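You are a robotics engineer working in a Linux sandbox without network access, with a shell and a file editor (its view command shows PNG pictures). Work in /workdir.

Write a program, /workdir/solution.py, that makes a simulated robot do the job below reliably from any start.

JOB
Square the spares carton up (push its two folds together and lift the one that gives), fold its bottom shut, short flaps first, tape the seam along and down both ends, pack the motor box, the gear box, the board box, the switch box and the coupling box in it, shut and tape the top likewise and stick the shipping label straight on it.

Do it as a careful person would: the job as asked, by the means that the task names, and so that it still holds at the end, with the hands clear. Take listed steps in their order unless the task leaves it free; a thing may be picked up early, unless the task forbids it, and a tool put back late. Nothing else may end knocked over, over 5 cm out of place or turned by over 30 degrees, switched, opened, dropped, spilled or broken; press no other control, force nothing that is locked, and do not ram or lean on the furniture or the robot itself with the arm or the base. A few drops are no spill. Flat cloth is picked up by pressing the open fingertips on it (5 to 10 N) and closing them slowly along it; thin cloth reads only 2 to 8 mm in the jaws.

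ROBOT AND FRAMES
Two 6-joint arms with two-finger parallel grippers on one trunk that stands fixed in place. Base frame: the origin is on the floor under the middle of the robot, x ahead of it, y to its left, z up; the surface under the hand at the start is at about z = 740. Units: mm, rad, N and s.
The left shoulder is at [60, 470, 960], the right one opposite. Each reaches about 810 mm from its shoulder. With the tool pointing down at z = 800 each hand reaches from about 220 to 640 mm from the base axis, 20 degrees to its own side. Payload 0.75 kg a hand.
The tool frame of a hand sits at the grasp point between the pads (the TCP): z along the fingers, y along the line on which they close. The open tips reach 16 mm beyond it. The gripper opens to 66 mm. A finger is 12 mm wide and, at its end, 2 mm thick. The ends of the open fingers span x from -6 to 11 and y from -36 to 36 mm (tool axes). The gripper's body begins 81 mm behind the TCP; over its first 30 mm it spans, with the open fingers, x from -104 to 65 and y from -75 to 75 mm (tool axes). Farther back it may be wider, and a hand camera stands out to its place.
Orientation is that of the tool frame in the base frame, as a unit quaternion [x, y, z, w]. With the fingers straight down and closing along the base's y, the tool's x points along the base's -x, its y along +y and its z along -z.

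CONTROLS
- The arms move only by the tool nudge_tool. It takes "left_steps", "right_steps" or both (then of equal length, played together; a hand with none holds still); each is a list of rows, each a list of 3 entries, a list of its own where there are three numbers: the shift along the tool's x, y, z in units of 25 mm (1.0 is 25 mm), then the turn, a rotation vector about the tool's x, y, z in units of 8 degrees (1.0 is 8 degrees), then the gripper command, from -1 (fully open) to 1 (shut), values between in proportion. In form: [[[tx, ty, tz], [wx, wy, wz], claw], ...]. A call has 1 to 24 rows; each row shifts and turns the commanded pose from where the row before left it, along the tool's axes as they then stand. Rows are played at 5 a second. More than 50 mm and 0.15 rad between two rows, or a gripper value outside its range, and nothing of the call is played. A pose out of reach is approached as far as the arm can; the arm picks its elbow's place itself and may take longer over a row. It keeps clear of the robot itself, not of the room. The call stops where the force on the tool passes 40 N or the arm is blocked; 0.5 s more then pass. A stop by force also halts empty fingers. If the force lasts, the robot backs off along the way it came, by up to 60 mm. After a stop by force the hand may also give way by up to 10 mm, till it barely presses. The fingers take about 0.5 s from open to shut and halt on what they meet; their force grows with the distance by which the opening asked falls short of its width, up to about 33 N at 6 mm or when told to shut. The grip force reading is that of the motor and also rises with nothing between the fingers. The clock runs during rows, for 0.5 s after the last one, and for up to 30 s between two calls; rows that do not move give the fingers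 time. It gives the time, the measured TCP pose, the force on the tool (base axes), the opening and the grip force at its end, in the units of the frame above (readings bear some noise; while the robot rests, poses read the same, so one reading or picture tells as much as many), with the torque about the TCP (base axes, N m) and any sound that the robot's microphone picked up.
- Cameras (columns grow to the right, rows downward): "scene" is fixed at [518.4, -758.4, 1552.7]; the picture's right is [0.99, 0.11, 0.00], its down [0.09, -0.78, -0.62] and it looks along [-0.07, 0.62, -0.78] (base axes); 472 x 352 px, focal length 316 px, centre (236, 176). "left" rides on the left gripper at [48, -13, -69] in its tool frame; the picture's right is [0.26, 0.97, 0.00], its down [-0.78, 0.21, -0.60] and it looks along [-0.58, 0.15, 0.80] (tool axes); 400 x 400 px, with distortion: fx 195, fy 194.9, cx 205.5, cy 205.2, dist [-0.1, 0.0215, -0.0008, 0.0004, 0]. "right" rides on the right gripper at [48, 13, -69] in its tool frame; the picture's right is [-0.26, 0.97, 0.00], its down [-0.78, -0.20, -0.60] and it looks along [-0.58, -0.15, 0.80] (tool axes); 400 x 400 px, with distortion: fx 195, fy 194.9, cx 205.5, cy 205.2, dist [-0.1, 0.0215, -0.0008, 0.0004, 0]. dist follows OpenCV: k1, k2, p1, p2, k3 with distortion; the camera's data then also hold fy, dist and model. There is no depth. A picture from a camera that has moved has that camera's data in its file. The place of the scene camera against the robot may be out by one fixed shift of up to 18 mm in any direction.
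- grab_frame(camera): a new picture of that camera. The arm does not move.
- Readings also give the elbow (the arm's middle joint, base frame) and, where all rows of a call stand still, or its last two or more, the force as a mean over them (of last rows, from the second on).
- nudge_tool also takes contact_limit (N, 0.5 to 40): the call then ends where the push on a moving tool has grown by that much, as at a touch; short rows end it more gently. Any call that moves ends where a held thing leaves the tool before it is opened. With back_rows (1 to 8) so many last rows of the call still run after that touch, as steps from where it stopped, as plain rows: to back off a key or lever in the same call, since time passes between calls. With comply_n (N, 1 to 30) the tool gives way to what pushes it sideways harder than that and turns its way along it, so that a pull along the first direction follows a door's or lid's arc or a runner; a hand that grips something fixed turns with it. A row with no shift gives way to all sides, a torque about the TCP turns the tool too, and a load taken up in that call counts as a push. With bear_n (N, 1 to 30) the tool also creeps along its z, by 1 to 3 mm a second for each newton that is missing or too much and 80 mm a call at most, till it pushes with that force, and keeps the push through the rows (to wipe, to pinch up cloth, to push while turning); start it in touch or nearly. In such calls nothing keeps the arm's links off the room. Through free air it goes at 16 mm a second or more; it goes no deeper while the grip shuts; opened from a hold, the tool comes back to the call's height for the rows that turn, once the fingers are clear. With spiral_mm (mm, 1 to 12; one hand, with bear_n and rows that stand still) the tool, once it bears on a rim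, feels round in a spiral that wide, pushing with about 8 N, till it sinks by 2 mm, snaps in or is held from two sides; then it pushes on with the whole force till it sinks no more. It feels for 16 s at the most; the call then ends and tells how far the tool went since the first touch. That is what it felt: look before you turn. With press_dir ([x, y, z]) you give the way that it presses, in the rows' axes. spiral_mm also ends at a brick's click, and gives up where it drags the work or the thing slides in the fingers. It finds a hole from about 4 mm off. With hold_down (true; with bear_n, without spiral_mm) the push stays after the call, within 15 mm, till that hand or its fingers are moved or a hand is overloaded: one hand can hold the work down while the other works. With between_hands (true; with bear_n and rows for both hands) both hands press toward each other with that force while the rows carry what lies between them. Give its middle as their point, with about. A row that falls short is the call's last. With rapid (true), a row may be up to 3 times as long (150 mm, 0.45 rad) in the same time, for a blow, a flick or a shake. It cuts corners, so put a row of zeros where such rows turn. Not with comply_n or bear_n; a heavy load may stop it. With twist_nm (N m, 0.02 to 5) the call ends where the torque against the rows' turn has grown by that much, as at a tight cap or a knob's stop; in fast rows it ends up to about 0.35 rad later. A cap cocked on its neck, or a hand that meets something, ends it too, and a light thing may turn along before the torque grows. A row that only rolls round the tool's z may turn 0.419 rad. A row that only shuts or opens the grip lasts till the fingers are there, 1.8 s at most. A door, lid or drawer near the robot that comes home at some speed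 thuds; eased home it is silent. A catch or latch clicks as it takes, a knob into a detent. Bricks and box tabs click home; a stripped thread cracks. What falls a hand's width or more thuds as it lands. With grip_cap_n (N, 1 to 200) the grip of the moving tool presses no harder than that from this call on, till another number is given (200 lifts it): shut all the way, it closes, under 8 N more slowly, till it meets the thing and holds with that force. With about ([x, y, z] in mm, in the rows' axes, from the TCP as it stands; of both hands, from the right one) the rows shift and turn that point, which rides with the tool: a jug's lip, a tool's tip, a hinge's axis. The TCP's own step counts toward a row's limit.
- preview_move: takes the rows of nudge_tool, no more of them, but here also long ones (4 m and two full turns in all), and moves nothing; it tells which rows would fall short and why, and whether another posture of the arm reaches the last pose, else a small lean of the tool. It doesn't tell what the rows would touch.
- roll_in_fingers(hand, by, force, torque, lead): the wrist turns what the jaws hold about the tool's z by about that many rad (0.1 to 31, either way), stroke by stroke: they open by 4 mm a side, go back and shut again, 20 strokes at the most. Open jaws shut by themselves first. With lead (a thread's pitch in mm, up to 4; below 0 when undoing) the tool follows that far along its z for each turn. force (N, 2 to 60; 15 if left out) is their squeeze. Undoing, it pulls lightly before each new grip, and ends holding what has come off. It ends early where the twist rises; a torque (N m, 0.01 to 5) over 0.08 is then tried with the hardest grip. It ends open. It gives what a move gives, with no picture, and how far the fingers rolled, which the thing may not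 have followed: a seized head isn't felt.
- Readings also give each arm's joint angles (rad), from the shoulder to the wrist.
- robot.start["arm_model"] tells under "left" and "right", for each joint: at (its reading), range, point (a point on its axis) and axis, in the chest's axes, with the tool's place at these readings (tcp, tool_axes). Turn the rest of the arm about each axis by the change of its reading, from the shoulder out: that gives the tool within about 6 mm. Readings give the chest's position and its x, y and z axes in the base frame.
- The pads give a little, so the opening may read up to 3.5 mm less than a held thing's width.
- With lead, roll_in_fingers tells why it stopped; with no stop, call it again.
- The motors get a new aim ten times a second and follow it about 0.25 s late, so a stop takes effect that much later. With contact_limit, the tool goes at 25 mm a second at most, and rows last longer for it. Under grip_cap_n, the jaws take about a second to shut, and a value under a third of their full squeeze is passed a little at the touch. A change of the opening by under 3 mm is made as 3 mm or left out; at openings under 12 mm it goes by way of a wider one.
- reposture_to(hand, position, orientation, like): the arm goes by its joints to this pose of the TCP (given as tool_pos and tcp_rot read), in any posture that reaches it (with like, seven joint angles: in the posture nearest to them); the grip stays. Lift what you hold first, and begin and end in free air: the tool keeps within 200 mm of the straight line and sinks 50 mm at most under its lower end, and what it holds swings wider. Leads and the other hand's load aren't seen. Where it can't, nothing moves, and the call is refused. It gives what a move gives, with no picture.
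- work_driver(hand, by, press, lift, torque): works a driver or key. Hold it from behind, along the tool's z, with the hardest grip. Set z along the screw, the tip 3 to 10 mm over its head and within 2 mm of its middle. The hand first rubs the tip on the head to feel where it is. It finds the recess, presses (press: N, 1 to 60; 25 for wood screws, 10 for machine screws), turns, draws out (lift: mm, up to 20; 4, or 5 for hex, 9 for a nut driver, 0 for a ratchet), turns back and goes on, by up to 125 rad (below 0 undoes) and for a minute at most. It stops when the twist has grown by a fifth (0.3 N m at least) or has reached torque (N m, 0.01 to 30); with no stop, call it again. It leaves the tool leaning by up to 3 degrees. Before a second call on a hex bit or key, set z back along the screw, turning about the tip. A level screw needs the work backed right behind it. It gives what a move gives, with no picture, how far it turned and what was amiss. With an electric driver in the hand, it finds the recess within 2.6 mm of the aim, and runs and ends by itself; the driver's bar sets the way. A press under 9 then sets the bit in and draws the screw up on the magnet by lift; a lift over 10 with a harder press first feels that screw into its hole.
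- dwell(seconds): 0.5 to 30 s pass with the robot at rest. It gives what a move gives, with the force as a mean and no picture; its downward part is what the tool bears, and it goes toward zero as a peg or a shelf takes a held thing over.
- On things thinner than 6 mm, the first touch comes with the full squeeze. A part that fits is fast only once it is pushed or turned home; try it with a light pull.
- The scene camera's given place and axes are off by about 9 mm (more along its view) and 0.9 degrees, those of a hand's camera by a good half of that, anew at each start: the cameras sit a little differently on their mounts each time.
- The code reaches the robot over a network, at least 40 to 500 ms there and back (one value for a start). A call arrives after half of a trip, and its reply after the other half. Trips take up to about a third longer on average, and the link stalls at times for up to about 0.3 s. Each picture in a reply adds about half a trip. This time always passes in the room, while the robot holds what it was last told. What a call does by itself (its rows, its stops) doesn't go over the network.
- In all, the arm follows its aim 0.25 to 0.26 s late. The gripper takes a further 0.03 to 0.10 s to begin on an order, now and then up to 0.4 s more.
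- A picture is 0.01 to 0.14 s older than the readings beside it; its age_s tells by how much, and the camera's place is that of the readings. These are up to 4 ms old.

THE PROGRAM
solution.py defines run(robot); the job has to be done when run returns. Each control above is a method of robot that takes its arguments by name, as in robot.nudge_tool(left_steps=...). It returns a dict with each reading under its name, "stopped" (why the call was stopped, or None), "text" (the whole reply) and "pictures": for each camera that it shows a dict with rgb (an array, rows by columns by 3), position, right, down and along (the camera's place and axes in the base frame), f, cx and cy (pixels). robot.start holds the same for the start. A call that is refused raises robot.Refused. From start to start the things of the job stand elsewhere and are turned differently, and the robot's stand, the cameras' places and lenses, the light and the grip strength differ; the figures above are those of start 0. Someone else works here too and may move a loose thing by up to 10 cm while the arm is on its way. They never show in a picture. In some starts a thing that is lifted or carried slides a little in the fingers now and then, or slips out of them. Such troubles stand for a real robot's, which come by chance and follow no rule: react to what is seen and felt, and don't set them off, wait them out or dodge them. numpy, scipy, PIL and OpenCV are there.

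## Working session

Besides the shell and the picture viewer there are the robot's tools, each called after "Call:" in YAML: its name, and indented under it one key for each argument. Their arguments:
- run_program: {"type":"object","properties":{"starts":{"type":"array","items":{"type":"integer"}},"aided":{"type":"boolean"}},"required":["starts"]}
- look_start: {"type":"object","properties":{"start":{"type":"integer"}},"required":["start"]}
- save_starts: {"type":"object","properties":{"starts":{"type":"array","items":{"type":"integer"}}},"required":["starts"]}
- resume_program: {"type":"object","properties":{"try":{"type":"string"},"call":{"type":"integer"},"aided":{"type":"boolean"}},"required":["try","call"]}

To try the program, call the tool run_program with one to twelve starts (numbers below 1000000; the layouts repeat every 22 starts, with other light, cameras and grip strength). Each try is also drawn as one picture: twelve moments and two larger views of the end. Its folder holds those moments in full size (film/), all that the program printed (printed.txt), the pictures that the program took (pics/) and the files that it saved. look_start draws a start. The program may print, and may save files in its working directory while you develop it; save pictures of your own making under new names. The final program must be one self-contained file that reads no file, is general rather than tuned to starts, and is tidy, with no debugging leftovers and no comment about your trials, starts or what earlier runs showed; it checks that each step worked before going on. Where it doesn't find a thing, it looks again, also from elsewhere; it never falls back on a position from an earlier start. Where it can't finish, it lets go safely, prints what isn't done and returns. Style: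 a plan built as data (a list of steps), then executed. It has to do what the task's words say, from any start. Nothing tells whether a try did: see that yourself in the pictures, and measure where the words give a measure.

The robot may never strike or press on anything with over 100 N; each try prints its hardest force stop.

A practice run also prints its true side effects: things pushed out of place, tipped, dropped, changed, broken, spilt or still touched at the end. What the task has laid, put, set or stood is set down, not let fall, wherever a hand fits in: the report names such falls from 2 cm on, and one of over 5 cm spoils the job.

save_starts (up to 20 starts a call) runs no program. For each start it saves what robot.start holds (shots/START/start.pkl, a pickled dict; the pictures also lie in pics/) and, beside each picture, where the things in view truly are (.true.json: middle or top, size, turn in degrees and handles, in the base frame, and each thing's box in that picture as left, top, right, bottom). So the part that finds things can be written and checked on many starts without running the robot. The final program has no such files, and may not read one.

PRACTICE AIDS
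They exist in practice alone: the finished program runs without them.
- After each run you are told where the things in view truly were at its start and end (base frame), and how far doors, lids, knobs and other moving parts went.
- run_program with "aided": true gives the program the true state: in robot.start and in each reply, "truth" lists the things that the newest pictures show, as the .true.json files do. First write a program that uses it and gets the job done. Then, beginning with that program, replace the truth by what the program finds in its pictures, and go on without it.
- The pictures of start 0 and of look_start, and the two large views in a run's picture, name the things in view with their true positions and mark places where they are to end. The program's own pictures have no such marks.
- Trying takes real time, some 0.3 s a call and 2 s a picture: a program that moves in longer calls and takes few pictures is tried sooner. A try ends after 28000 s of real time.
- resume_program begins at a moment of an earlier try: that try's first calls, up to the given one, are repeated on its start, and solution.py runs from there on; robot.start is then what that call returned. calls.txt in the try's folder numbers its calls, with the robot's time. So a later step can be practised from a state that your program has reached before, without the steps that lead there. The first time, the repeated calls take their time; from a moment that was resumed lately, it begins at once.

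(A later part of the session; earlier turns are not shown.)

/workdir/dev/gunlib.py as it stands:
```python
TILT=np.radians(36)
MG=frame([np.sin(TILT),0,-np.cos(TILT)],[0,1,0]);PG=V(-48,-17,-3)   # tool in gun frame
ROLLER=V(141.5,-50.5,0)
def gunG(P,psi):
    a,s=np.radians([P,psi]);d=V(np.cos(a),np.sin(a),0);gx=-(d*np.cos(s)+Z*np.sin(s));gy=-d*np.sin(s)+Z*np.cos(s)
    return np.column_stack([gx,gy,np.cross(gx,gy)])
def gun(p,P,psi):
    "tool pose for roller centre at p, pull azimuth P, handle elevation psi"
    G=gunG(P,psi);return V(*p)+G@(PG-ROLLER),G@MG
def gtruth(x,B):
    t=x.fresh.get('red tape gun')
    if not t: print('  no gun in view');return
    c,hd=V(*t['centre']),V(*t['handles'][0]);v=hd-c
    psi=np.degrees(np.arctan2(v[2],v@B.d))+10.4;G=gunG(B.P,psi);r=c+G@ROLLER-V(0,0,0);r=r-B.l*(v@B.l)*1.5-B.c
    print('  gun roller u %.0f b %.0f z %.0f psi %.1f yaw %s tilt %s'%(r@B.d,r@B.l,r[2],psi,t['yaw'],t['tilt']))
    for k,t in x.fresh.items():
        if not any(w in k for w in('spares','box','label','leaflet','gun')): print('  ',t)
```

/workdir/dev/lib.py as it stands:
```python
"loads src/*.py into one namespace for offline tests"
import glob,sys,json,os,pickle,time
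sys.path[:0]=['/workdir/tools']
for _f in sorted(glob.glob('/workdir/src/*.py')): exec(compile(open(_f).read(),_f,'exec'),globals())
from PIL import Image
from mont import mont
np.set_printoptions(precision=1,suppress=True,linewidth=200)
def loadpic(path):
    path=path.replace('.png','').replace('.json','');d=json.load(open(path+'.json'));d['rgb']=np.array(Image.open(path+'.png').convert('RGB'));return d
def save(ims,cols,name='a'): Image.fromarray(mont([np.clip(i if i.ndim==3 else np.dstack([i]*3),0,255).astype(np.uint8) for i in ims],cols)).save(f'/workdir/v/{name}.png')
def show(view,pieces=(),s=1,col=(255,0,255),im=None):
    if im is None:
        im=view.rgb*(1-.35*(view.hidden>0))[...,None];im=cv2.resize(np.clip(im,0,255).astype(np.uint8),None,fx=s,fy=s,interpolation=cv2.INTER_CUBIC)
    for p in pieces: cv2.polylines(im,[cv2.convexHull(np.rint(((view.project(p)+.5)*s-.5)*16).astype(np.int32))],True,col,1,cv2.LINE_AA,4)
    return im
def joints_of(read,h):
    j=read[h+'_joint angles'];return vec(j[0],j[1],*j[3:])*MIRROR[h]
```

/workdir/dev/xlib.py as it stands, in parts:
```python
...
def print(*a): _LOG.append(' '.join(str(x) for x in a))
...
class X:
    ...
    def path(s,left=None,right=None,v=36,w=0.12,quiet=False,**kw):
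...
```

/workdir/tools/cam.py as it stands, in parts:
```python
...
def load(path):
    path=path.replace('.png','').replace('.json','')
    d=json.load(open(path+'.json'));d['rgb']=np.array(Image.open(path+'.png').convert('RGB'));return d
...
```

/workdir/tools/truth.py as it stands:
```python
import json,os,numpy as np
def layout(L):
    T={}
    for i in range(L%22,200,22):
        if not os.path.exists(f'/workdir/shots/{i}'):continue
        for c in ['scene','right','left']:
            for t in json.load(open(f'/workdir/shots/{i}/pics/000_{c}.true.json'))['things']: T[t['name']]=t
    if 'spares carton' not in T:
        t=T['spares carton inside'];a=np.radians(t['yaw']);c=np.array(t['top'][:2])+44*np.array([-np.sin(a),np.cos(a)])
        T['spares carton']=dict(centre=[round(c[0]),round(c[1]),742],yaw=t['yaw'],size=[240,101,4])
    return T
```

```bash
cd /workdir; cat dev/e7.py; echo; sed -n '/^def main/,$p' dev/e19.py; echo ---; sed -n '/^def main/,$p' dev/e20.py; echo ---; sed -n '/^def main/,$p' dev/e21.py; echo ---; sed -n '/^def main/,$p' dev/e22.py; python3 -c "
import sys;sys.path.insert(0,'tools')
from truth import layout
for L in range(22):
    T=layout(L);print(L,' '.join(f\"{n.split()[-1] if 'box' not in n else n[:3]}({t['centre'][0]:.0f},{t['centre'][1]:.0f},{t['yaw']:.0f})\" for n,t in sorted(T.items()) if 'centre' in t and 'yaw' in t and n!='label feeder'))
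"
```

```text
def main(x):
    x.rel('left',[0,40,70]);x.pic('scene');x.carton('left away')
    H=V(444,3,830)
    def pose(a,r=62):
        t=np.radians(a);p=H+V(-np.cos(t),-np.sin(t),0)*r+V(-np.sin(t),np.cos(t),0)*4
        M=framex(toward(-80+min(a,110)*.5,8),-Z);return tip(p,M,2),M
    x.enter('left',[(pose(-35)[0]+V(0,30,50),pose(-35)[1])]+[pose(a) for a in range(-35,121,15)]);x.go('left',*pose(-35));x.pic('scene','s0');x.carton()
    for top in(45,90,120):
        x.path(left=[pose(a) for a in range(0,top+1,15)],v=12);x.pic('scene',f's{top}');x.carton(top)
        x.path(left=[pose(a) for a in range(top-15,-16,-15)],v=12);x.pic('scene',f's{top}r');x.carton('rel')
    x.mark('sq')

def main(x):
    x.grip('left',-.5,quiet=True);x.rel('left',-x.cmd['left'][1][:,2]*70);x.rel('left',[0,130,0]);x.pic('scene');x.carton();B=Box(x);d,l=B.d,B.l;h='right'
    st=[B.pinch('N',a,0,-22,-1,1,dz=dz) for a,dz in((0,0),(0,-10),(22,-10),(50,-8))]
    p,M,g=st[0];x.rel(h,[0,0,60])
    x.enter(h,[(p-M[:,2]*45,M)]+st,g=-1);x.go(h,p,M,v=15);x.grip(h,1)
    for i,s in enumerate(st[1:]):
        x.go(h,*s,v=6,w=.06);x.pic('scene',f's{i}');x.carton(i)
    x.grip(h,0);x.rel(h,-x.cmd[h][1][:,2]*30+Z*40,v=15);x.pic('scene');x.carton('rel');x.mark('nrel');B=Box(x)
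    def N(a,b,ll,r=68,ld=-5):
        u,z=B.arc(a,r);return B.hand(u,b,z,ld,ll,d,1)
    st=[N(15,0,-20),N(45,0,-18),N(70,0,-12),N(100,0,-3,62)]
    p,M,g=st[0];x.enter(h,[(p+Z*20,M)]+st,g=g);x.go(h,p,M)
    x.path(right=st[1:3],v=8);x.pic('scene');x.carton(70)
    for i in range(4):
        x.path(right=st[2:],v=8)
        if i==3: x.r.dwell(seconds=20);x.n+=1
        x.pic('scene',f't{i}');x.carton(i)
        x.path(right=[st[2],N(40,0,-18,75)],v=12);x.pic('scene');x.carton('rel')
    x.mark('n')
---
def main(x):
    x.grip('left',-.5,quiet=True);x.rel('left',-x.cmd['left'][1][:,2]*70);x.rel('left',[0,130,0]);x.pic('scene');x.carton();B=Box(x);d,l=B.d,B.l;h='right'
    st=[B.pinch('N',a,0,-14,-1,1,dz=dz) for a,dz in((0,0),(0,-10),(22,-10),(50,-8))]
    p,M,g=st[0];x.rel(h,[0,0,60])
    x.enter(h,[(p-M[:,2]*45,M)]+st,g=-1);x.go(h,p,M,v=15);x.grip(h,1)
    x.path(right=st[1:],v=6,w=.06);x.pic('scene');x.carton(50)
    U=[B.upper('N',a,t,0,-14,-1,gap) for a,t,gap in ((55,50,12),(65,45,24),(80,35,36),(95,25,44),(110,15,44))]
    for i,s in enumerate(U):
        x.go(h,*s,v=6,w=.06);x.pic('scene',f'u{i}');x.carton(i)
    up=B.upper('N',45,15,0,-14,-1,44,r=70)
    for i in range(3):
        x.path(right=[U[3],up],v=12);x.pic('scene');x.carton('rel')
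        if i==2: break
        x.path(right=U[3:],v=8)
        if i==1: x.r.dwell(seconds=20);x.n+=1
        x.pic('scene');x.carton('again')
    x.rel(h,[0,0,30]);x.mark('n60');B=Box(x)
    S=lambda z,gap:B.straddle('N',3,z,gap,-15,-1)
    x.go(h,*S(85,66));x.go(h,*S(40,66),v=12)
    for z,gap in((0,66),(-30,66),(-48,66),(-48,46),(-48,28)):
        x.path(right=[S(z,gap)]*(1 if gap==66 else 3),v=8);x.pic('scene',f'v{z}_{gap}');x.carton((z,gap))
    x.path(right=[S(-48,66)]*3+[S(-20,66),S(20,66),S(90,66)],v=12);x.pic('scene','w');x.carton('rel');x.mark('n')
---
def main(x):
    x.pic('scene');B=Box(x);d,l=B.d,B.l;h='left'
    def Rf(a,r=66,dz=0):
        b,z=B.larc(a,r);return B.hand(-60,-b,z+dz,-20,-35,-d,1)
    R=[Rf(a) for a in(-20,0,15,30,45,60,75)]+[Rf(90,62,-6)]
    x.rel('right',[0,0,20]);x.enter('right',[(R[0][0]+Z*70,R[0][1])]+R,g=1);x.go('right',*R[0])
    st=[B.pinch('L',a,72,45,1,1,dz=dz) for a,dz in((0,0),(0,-10),(15,-10),(30,-10),(50,-8))]
    U=[B.upper('L',a,t,66,45,1,gp,dz=dz) for a,t,gp,dz in((53,48,14,-2),(58,35,40,-2),(64,18,66,-2),(75,5,66,-4),(90,0,66,-10))]
    p,M,g=st[0];x.enter(h,[(p-M[:,2]*60,M)]+st+U,g=-1);x.go(h,p,M,v=15);x.grip(h,1);x.go(h,*st[1],v=6);x.pic('scene');x.carton('held')
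    for i,s in enumerate(R[1:]):
        x.go('right',*s,v=8);x.pic('scene',f'r{i}');x.carton(i)
    x.mark('r')
    for i,s in enumerate(st[2:]+U):
        x.go(h,*s,v=6,w=.06);x.pic('scene',f'l{i}');x.carton(i)
    x.mark('l')
---
def main(x):
    x.pic('scene');B=Box(x);d,l=B.d,B.l;h='right'
    S=lambda z,gap:B.straddle('F',3,z,gap,-15,-1)
    x.go(h,*S(110,66));x.go(h,*S(40,66),v=12);x.learn(h)
    x.path(right=[S(0,66),S(-48,66)],v=8);x.path(right=[S(-48,46)]*2+[S(-48,30)]*3,v=8);x.pic('scene');x.carton('sq')
    x.r.dwell(seconds=5);x.n+=1
    x.path(right=[S(-48,66)]*3+[S(-20,66),S(20,66),S(110,66)],v=12);x.pic('scene');x.carton('rel');B=Box(x)
    R=lambda z:B.hand(-60,-35,z,-20,-35,-d,1)
    x.go(h,R(330)[0]-l*60-d*40,R(330)[1],1);x.bias[h]*=0;x.mark('short')
    longflap(x,B,'R');B=Box(x)
    x.go(h,*R(260));x.go(h,*R(200),v=15);x.go(h,*R(180),v=6);x.rel('left',[0,0,120]);x.pic('scene');x.carton('r');B=Box(x);x.mark('r')
    longflap(x,B,'L');x.rel(h,[0,0,80]);x.pic('scene','z');x.carton();x.mark('l')
0 boa(501,-26,-78) cou(593,-157,106) gea(441,101,21) mot(376,-40,-94) label(557,162,-75) carton(420,-255,-71) swi(379,195,48)
1 boa(484,161,162) cou(508,78,30) gea(424,287,179) mot(375,85,-87) label(645,175,-90) carton(490,-125,-90) swi(553,245,-156)
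2 boa(395,72,154) cou(579,-52,-180) gea(635,-163,-6) mot(485,-36,-76) label(656,139,-99) carton(418,-255,-84) swi(413,210,-140)
3 boa(620,-61,-107) cou(470,93,-40) gea(375,94,6) mot(378,-41,-119) label(636,68,-91) carton(459,-259,-96) swi(518,181,150)
4 boa(392,218,-75) cou(521,-26,-32) gea(658,-118,-44) mot(366,66,-66) label(674,164,-112) carton(423,-209,-82) swi(505,132,95)
5 boa(503,129,-76) cou(549,-55,-88) gea(393,169,165) mot(378,45,163) label(633,84,-108) carton(447,-242,-106) swi(461,-63,88)
6 boa(460,-44,165) cou(667,-140,-179) gea(361,128,3) mot(464,137,17) label(585,58,-76) carton(366,-274,-68) swi(473,48,29)
7 boa(525,13,158) cou(536,269,-164) gea(379,179,7) mot(347,7,-180) gun(524,-596,10) label(686,143,-87) carton(500,-209,-68) swi(571,102,21)
8 boa(524,37,-29) cou(425,240,100) gea(403,156,93) mot(395,42,-91) label(645,125,-90) carton(490,-175,-90) swi(547,206,-90)
9 boa(497,68,72) cou(586,47,-153) gea(421,263,-109) mot(369,158,-108) label(704,175,-102) carton(455,-124,-100) swi(581,239,-16)
10 boa(432,84,-177) cou(488,-22,150) gea(313,3,-173) leaflet(767,-541,-91) mot(339,-98,-179) label(652,-105,-96) carton(441,-346,-88) swi(493,-148,160)
11 boa(392,4,88) cou(587,-53,-171) gea(526,237,-41) mot(314,25,-97) label(632,85,-98) carton(445,-220,-108) swi(401,190,117)
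12 boa(559,-172,-40) cou(430,-146,-5) gea(318,-182,165) mot(422,10,102) label(542,-45,-78) carton(479,-377,-70) swi(353,148,-114)
13 boa(392,-36,97) cou(498,162,-72) gea(349,102,150) mot(311,-57,-80) gun(424,-696,10) label(582,36,-86) carton(426,-266,-86) swi(497,-91,-25)
14 boa(502,-97,133) cou(595,-192,-19) gea(377,154,53) mot(402,13,-177) label(599,60,-103) carton(414,-289,-78) swi(488,154,-109)
15 boa(570,-48,-55) cou(348,74,-76) gea(387,188,-2) mot(486,218,-83) label(608,135,-68) carton(361,-123,-69) swi(481,101,37)
16 boa(565,140,-166) cou(540,42,-25) gea(441,279,-73) mot(425,81,68) label(696,148,-91) carton(503,-168,-89) swi(673,-172,74)
17 boa(436,-109,10) cou(481,112,-129) gea(382,175,-74) mot(441,12,-39) label(647,-68,-80) carton(452,-308,-72) swi(555,86,-87)
18 boa(590,-50,86) cou(491,114,95) gea(386,90,23) mot(359,-68,150) label(596,127,-90) carton(447,-268,-82) swi(661,-188,53)
19 boa(602,-54,-10) cou(475,55,8) gea(357,41,163) mot(358,-41,-172) label(590,90,-74) carton(345,-236,-78) swi(373,163,165)
20 boa(400,-26,163) cou(586,-76,-75) gea(384,185,132) leaflet(792,-340,-82) mot(513,111,101) label(646,80,-104) carton(383,-243,-78) swi(509,-17,74)
21 boa(401,-92,-84) cou(456,71,-150) gea(332,9,-134) mot(305,-135,-133) label(637,-68,-73) carton(520,-334,-109) swi(521,-59,125)
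```

```bash
cd /workdir; for r in 021 022 023; do echo "== $r"; sed -n '/^def main/,$p' runs/${r}_start1/solution.py | cut -c1-250; done; dev/p 022 200 | head -50; dev/p 023 200 | head -30
```

```text
== 021
def main(x):
    c=V(490,-125,740);u=V(0,-1,0);v=V(1,0,0)
    ML=frame(v*.2-Z*.7+u*.8,-u)
    MR=frame(toward(-90,84),-u)
    l=c-u*135;r=c+u*305-v*10;lo=lambda p,M:tip(p,M,2)
    x.path(left=[(tip(l+Z*100,ML),ML,1)],right=[(lo(r+Z*100,MR),MR,1)])
    x.path(left=[(tip(l+Z*15,ML),ML,1)],right=[(lo(r+Z*15,MR),MR,1)],v=20)
    x.path(left=[(tip(l+Z*0,ML),ML,1)],right=[(lo(r+Z*0,MR),MR,1)],v=3)
    x.mark('down')
    for k in range(3):
        l=c-u*(119-k*7)-v*(k+1)*8;r=c+u*(280-k*14)-v*10
        if x.path(left=[(tip(l,ML),ML,1)],right=[(lo(r+Z*0,MR),MR,1)],v=3):break
        x.pic('scene',f's{k}');x.carton(k)
    for k in range(4):
        if x.rel('left',[0,0,10],v=4):break
        x.pic('scene',f't{k}');x.carton(k)
== 022
def main(x):
    c=V(490,-125,740);u=V(0,-1,0);v=V(1,0,0)
    ML=frame(toward(-90,50),-u)
    MR=frame(toward(-90,86),-u)
    l=c-u*135;r=c+u*305-v*10;lo=lambda p,M:tip(p,M,2)
    x.path(left=[(tip(l+Z*100,ML),ML,1)],right=[(lo(r+Z*100,MR),MR,1)])
    x.path(left=[(tip(l+Z*15,ML),ML,1)],right=[(lo(r+Z*15,MR),MR,1)],v=20)
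    x.path(left=[(tip(l-Z*1,ML),ML,1)],right=[(lo(r+Z*3,MR),MR,1)],v=3)
    x.mark('down')
    for k in range(3):
        l=c-u*(119-k*7)-v*(k+1)*8;r=c+u*(280-k*14)-v*10
        if x.path(left=[(tip(l-Z,ML),ML,1)],right=[(lo(r+Z*3,MR),MR,1)],v=3):break
        x.pic('scene',f's{k}');x.carton(k)
    for k in range(4):
        if x.rel('right',[0,0,10],v=4):break
        x.pic('scene',f't{k}');x.carton(k)
== 023
def main(x):
    c=V(493,-121,740);u=V(0,-1,0);v=V(1,0,0)
    ML=frame(toward(-90,40),-u);MR=x.cmd['right'][1];lo=lambda p,M:tip(p,M,2)
    def arc(a,lead): t=np.radians(a);return lo(c+u*(120+170*np.cos(t)-lead+5)+Z*(170*np.sin(t)-5)-v*10,MR)
    L=lambda k:(tip(c-u*(121-k)-Z-v*k*1.2,ML),ML)
    x.path(right=[(arc(25,25),MR),(arc(35,15),MR),(arc(50,8),MR)],left=[L(10),L(5),L(3)],v=8);x.pic('scene','s50');x.carton(50)
    x.path(right=[(arc(60,5),MR),(arc(70,3),MR),(arc(80,3),MR),(arc(90,3),MR)],v=8);x.pic('scene','s90');x.carton(90)
    x.mark('90')
    x.rel('right',[0,-40,0],v=8);x.pic('scene','s90r');x.carton('rel')
    x.path(right=[(arc(90,3),MR),(arc(100,3),MR)],v=8);x.pic('scene','s100');x.carton(100)
    x.rel('right',[0,-60,0],v=8);x.pic('scene','s100r');x.carton('rel')
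    x.r.dwell(seconds=10);x.n+=1;x.pic('scene');x.carton('rel')
    x.mark('sq')
/workdir/runs/022_start1
#1 l at [492.   22.1 851.6] e [ 2.   1.8 -0.6] r [ 0.5  0.  -0.4] F [-10.8   8.5   2.5] g 0.0 
#1 r at [ 484.9 -428.9  856.2] e [ 2.9 -0.   0.3] r [0.2 0.3 0.4] F [-9.5 -1.9  1.9] g 0.0 
#2 l at [491.7  21.9 765.8] e [ 1.7  1.6 -1.5] r [ 0.4  0.3 -0.1] F [-9.9  8.6  5.3] g 0.0 
#2 r at [ 480.9 -430.7  769.8] e [-1.1 -1.8 -1.2] r [-0.   0.7 -0.2] F [ 0.8 -0.2  3.6] g 0.0 
#3 l at [493.1  21.2 750.5] e [ 3.1  0.9 -0.8] r [ 0.2 -0.1 -0.1] F [-9.5  8.   6.1] g 0.0 
#3 r at [ 481.5 -431.1  758.7] e [-0.5 -2.2 -0.3] r [-0.1  0.5 -0.1] F [-0.4  0.1  5.8] g 0.0 
#4 l at [488.9  13.2 749.3] e [ 6.9  8.9 -1.9] r [0.8 0.4 0.5] F [-12.8  15.4   7.7] g 0.0 
#4 r at [ 484.4 -420.4  758.7] e [  2.4 -16.6  -0.3] r [-0.6  0.4 -1.1] F [-8.1 -8.1  3.1] g 0.0 
  carton 0 back wall 178; left wall 2
#6 l at [489.   13.4 748.6] e [15.  16.1 -2.7] r [0.7 0.2 1.4] F [12.4 -2.6 -2.8] g 0.0 
#6 r at [ 486.2 -420.6  758.6] e [  4.2 -30.8  -0.4] r [-1.1  0.5 -2.4] F [-10.7 -14.1   6.5] g 0.0 
  carton 1 back wall 178; left wall 2
#8 l at [488.5  14.9 748.8] e [22.5 24.6 -2.5] r [1.  0.1 2.1] F [13.6  0.7  0.4] g 0.0 
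#8 r at [ 488.4 -417.6  758.4] e [  6.4 -41.8  -0.5] r [-1.5  0.6 -2.9] F [ -9.6 -18.3   3.8] g 0.0 
  carton 2 back wall 178; left wall 2
#10 r at [ 489.5 -417.   768.5] e [  7.5 -41.1  -0.5] r [-1.6  0.5 -3. ] F [ -0.4 -16.   -6.4] g 0.0 
  carton 0 back wall 175; left wall 5
#12 r at [ 489.9 -415.4  780.1] e [  7.9 -39.5   1.1] r [-1.5  0.3 -3. ] F [  0.3 -15.4  -5.9] g 0.0 
  carton 1 back wall 171; left wall 9
#14 r at [ 491.3 -413.6  791. ] e [  9.3 -37.8   2. ] r [-1.4 -0.1 -3. ] F [  1.6 -14.   -5.1] g 0.0 
  carton 2 back wall 167; left wall 13
#16 r at [ 490.1 -410.9  800.7] e [  8.1 -35.1   1.7] r [-1.3  0.  -2.8] F [  0.1 -13.9  -5.7] g 0.0 
  carton 3 back wall 164; left wall 16
/workdir/runs/023_start1
#18 l at [497.8  15.1 754.7] e [8.4 5.9 5.4] r [ 0.  -0.   0.3] F [-16.4  16.4  16.2] g 0.0 
#18 r at [ 491.2 -358.1  886. ] e [  6.2 -12.    4.8] r [-0.5 -0.4 -0.9] F [ 1.  -5.2 -2. ] g 0.0 
  carton 50 back wall 126; left wall 54; right wall 54
#20 r at [ 490.5 -245.1  924.2] e [ 5.5 -3.2  3.2] r [-0.1 -0.4 -0.3] F [-8.1 -8.5  1.7] g 0.0 
  carton 90 back wall 85; left wall 95; right wall 95
#22 r at [ 485.3 -283.   919.8] e [ 0.3 -1.2 -1.1] r [0.  0.3 0.2] F [11.   5.4 -1.1] g 0.0 
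  carton rel back wall 97; left wall 83; right wall 83
#24 r at [ 491.5 -223.3  917.9] e [  6.5 -10.9  -0.5] r [-0.4  0.4 -0.7] F [-11.2 -11.5  -1.7] g 0.0 
  carton 100 back wall 72; left wall 108; right wall 108
#26 r at [ 485.1 -272.9  919.5] e [ 0.1 -0.5  1.1] r [0.1 0.3 0. ] F [9.3 5.7 1. ] g 0.0 
  carton rel back wall 92; left wall 88; right wall 88
  carton rel back wall 93; left wall 87; right wall 87
```

```bash
cd /workdir; dev/p 038 220 | head -40; cat /tmp/a.py | cut -c1-220
```

```text
/workdir/runs/038_start1
#22 r at [ 498.  -213.5  918.2] e [  6.  -10.6   2. ] r [-0.6  0.1 -0.9] F [ -9.  -10.1   2.6] g 0.0 
  carton 105  [505.0, -134.0, 750.0] yaw -91.0 tilt 4; back wall 70; left wall 110; right wall 110
#24 r at [ 500.3 -189.3  904.6] e [  8.3 -14.3  -1.4] r [-1.   0.4 -1.2] F [-11.9 -14.2  -0.9] g 0.0 
  carton 115  [506.0, -167.0, 760.0] yaw -91.0 tilt 7; back wall 48; left wall 132; right wall 132
#26 r at [ 510.4 -182.9  898.9] e [ 18.4 -33.5   7.7] r [-1.7  0.  -2.9] F [-14.7 -22.8   8.2] g 0.0 
  carton 125  [512.0, -165.0, 759.0] yaw -89.0 tilt 8; back wall 45; left wall 135; right wall 135
#28 r at [ 490.8 -237.4  927.4] e [-1.2  6.6  5.5] r [ 0.4 -0.2  0.8] F [8.4 8.5 4.2] g 0.0 
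  carton 92  [501.0, -154.0, 742.0] yaw -93.0 tilt 0; back wall 76; left wall 104; right wall 104
#30 l at [487.6  28.8 777.2] e [-1.8 -0.5 -2. ] r [ 0.4 -0.1 -0.7] F [10.7 -8.1 -7.4] g 0.0 
#31 l at [488.   38.5 836.3] e [-1.4 -0.8 -3. ] r [ 0.4  0.4 -0.1] F [10.8 -7.7 -5.9] g 0.0 
  carton free  [501.0, -154.0, 742.0] yaw -93.0 tilt 0; back wall 77; left wall 103; right wall 103
#33 l at [331.1  59.4 929.5] e [ 1.1 -0.6 -0.5] r [ 0.1  0.2 -0.4] F [ 7.1 -6.  -3.3] g 66.0 
  posture margins -0.45 [0.2, 0.14]
#34 l at [346.   15.2 915.4] e [ 4.3 -0.   4.4] r [-0.4 -0.1  0.5] F [ 1.8 -2.3  4.4] g 66.0 
#35 l at [384.5 -37.5 905.8] e [-4.2 -0.8 -5.2] r [ 0.9  0.3 -0.3] F [-5.5  7.4  3.9] g 66.0 
#36 l at [386.2 -37.2 903.7] e [-2.4 -0.5 -7.3] r [ 1.2  0.3 -0.2] F [-5.3  6.5  2.8] g 2.5 
#37 r at [ 496.  -282.5  982.9] e [4.  1.4 1.1] r [-0.  -0.2  0.2] F [ 0.3  1.1 -5.2] g 0.0 
#38 r at [ 301.7 -419.   998.5] e [ 1.7  1.  -1.5] r [-0.2  0.5  0.3] F [5.7 3.4 1.7] g 0.0 
#39 l at [ 423.   -37.7 1075.1] e [-2.  -0.3 -6.1] r [ 0.9  0.1 -0.1] F [-1.6  3.1 -6.7] g 2.5 
  carton air  [426.0, -124.0, 884.0] yaw -65.0 tilt 46; back wall 97; left wall 83; right wall 83
#41 l at [471.9  -7.9 998.2] e [3.7 2.2 2.2] r [-0.1 -0.1  0.6] F [ 2.9 -2.6  8.6] g 2.5 
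  carton stood  [391.0, -160.0, 880.0] yaw -39.0 tilt 90; back wall 102; front T 2; left wall 78; right wall 78
#43 l at [470.9  -5.8 989.4] e [ 2.7  4.3 -6.6] r [0.8 0.3 0.6] F [ 1.8 -1.9  3.9] g 42.5 
  carton rel  [387.0, -156.0, 876.0] yaw -39.0 tilt 90; back wall 102; left wall 78; right wall 78
import sys;sys.path[:0]=['/workdir/dev']
from lib import *
np.set_printoptions(precision=3)
import xlib
for r in range(49,62):
    f=f'runs/0{r}_start1/log.txt'
    if not os.path.exists(f): continue
    for l in open(f):
        if l.startswith('STATE up'):
            s=json.loads(l[9:]);q=vec(*s['qw']['right']);p,M=forward('right',q)
            for com in (vec(0,0,0),vec(38,7,0)):
                c=p+M@(xlib.MG.T@(com-xlib.PG));print(r,q,'bias',vec(*s['bias']['right']),'tau',weight_torque('right',q,[(c,.5,6)]))
D=json.load(open('runs/049_start1/data.json'))
for d in D:
    if 'right' in d['want']:
        q=vec(*d['want']['right']);p,M=forward('right',q);c=p+M@(xlib.MG.T@(vec(30,5,0)-xlib.PG))
        print(d['n'],joints_of(d['read'],'right')+xlib.OFF['right']-q,weight_torque('right',q,[(c,.5,6)]),d['read']['right_finger_gap'],d['read']['right_contact_force'])
```

```bash
cd /workdir; sed -i 's/^import xlib/import xlib;exec(open("dev\/gunlib.py").read(),xlib.__dict__)/' /tmp/a.py; python3 /tmp/a.py 2>&1 | sed 's/  */ /g' | cut -c1-200 | head -30; python3 - <<'E'
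import json,glob
for f in sorted(glob.glob('/workdir/runs/0[2345]*/log.txt')):
    for l in open(f):
        if '>>' in l and 'heard' not in l: print(f[14:17],l.strip()[:330])
E
```

```text
52 [ 0.5 0. 1.5 2.7 -0.7 -0.1] bias [ 0. 0. 0. 0. -0. 0.] tau [ 0. 2.6 2.3 0.4 -0.7 0.2]
52 [ 0.5 0. 1.5 2.7 -0.7 -0.1] bias [ 0. 0. 0. 0. -0. 0.] tau [ 0. 2.6 2.3 0.5 -0.7 0.2]
202 [-0. -0. -0. 0. 0. -0.] [ 0. 1.6 1.3 -0.8 -0.2 -0.2] 66.0 [2.8, 0.5, -4.0]
203 [ 0. 0. -0. 0.1 0. -0.1] [ 0. 2.4 1.8 -0.4 0.1 -0.1] 66.0 [-6.6, 3.0, 0.8]
204 [ 0. 0. 0. 0. 0. -0.] [ 0. 2.4 1.6 -0.3 -0.4 -0.1] 66.0 [-0.5, -0.6, 2.3]
205 [ 0. 0. -0. 0. 0. 0.] [ 0. 2.4 1.4 -0.3 -0.7 -0.1] 66.0 [-4.5, 0.8, 5.7]
206 [ 0. 0. -0. 0. 0. 0.] [ 0. 2.4 1.4 -0.3 -0.7 -0.1] 22.1 [-3.0, -0.2, 4.0]
207 [ 0. 0. 0. 0.1 0. -0. ] [ 0. 2.4 1.9 -0.4 0.2 -0.1] 21.8 [1.4, 0.0, -11.9]
208 [-0. -0. 0. 0. -0. -0.] [ 0. 2.4 2.4 -0.4 0.9 -0.1] 21.8 [2.7, -0.9, -9.5]
036 >> stops so far: 1, the hardest at 40 N
036 >> stopped in row 3 (right hand): the force on the tool passed its limit at 40 N (the readings are from after the stop); the commanded pose is now the measured one
036 >> stops so far: 2, the hardest at 40 N
036 >> stopped in row 14 (right hand): the force on the tool passed its limit at 40 N (the readings are from after the stop) (hand on the other arm); the commanded pose is now the measured one
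036 >> stops so far: 3, the hardest at 40 N
036 >> stopped in row 14 (right hand): the force on the tool passed its limit at 40 N (the readings are from after the stop) (hand on the other arm); the commanded pose is now the measured one
036 >> stops so far: 3, the hardest at 40 N
046 >> stopped in row 3 (right hand): the held thing left the tool; the commanded pose is now the measured one
050 >> right hand out of reach, approached as far as the arm can: row 15 (row 15: the arm can't take that pose from this posture; short by 3.0 mm and 0.035 rad)
051 >> right hand out of reach, approached as far as the arm can: row 23 (row 23: the arm can't take that pose from this posture; short by 21.0 mm and 0.105 rad)
```

```bash
cd /workdir; sed -i 's/^for r in range(49,62):/np.set_printoptions(precision=3)\nfor r in range(49,62):/' /tmp/a.py; python3 /tmp/a.py 2>&1 | sed 's/  */ /g' | cut -c1-170 | head -30; grep -h "short by\|out of reach" -r runs/*/log.txt | head -3 | cut -c1-200; python3 -c "
import json;d=json.load(open('/workdir/runs/063_start0/cl00.json'));print(d.keys())"; ls runs/063_start0/pics | head -5; cat runs/063_start0/pics/$(ls runs/063_start0/pics | grep json | head -1) | cut -c1-600
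```

```text
52 [ 0.544 0.001 1.513 2.72 -0.666 -0.083] bias [ 0. 0.016 0.009 0.006 -0.019 0.007] tau [ 0. 2.556 2.26 0.432 -0.731 0.153]
52 [ 0.544 0.001 1.513 2.72 -0.666 -0.083] bias [ 0. 0.016 0.009 0.006 -0.019 0.007] tau [ 0. 2.559 2.263 0.549 -0.737 0.248]
202 [-0.013 -0.004 -0.002 0.026 0.005 -0.015] [ 0. 1.605 1.327 -0.798 -0.203 -0.208] 66.0 [2.8, 0.5, -4.0]
203 [ 0.001 0.004 -0.003 0.081 0.01 -0.069] [ 0. 2.364 1.786 -0.417 0.067 -0.063] 66.0 [-6.6, 3.0, 0.8]
204 [ 0.003 0.003 0.002 0.044 0.011 -0.025] [ 0. 2.364 1.563 -0.326 -0.438 -0.063] 66.0 [-0.5, -0.6, 2.3]
205 [ 0.008 0.001 -0.004 0.011 0.015 0.016] [ 0. 2.364 1.411 -0.265 -0.722 -0.063] 66.0 [-4.5, 0.8, 5.7]
206 [ 0.003 0.005 -0.008 0.02 0.016 0.002] [ 0. 2.364 1.411 -0.265 -0.722 -0.063] 22.1 [-3.0, -0.2, 4.0]
207 [ 0.001 0.011 0.008 0.06 0.003 -0.048] [ 0. 2.364 1.854 -0.444 0.197 -0.063] 21.8 [1.4, 0.0, -11.9]
208 [-0.012 -0. 0.015 0.025 -0.004 -0.019] [ 0. 2.394 2.365 -0.363 0.875 -0.063] 21.8 [2.7, -0.9, -9.5]
   >> right hand out of reach, approached as far as the arm can: row 1 (row 1: the arm can't take that pose from this posture; short by 8.0 mm and 0.017 rad)
   >> right hand out of reach, approached as far as the arm can: row 1 (row 1: the arm can't take that pose from this posture; short by 8.0 mm and 0.017 rad)
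   >> right hand out of reach, approached as far as the arm can: row 15 (row 15: the arm can't take that pose from this posture; short by 3.0 mm and 0.035 rad)
dict_keys(['position', 'right', 'down', 'along', 'f', 'cx', 'cy', 'fy', 'dist', 'model', 'age_s', 'est', 'truth', 'read'])
000_left.json
000_left.png
000_right.json
000_right.png
000_scene.json
{"position": [305.0, 9.7, 1055.1], "right": [-0.2487, 0.9683, 0.0233], "down": [0.7864, 0.1879, 0.5884], "along": [0.5654, 0.1648, -0.8081], "f": 195.0, "cx": 205.5, "cy": 205.2, "fy": 194.9, "dist": [-0.1, 0.0215, -0.0008, 0.0004, 0], "model": "radial", "age_s": 0.024}
```

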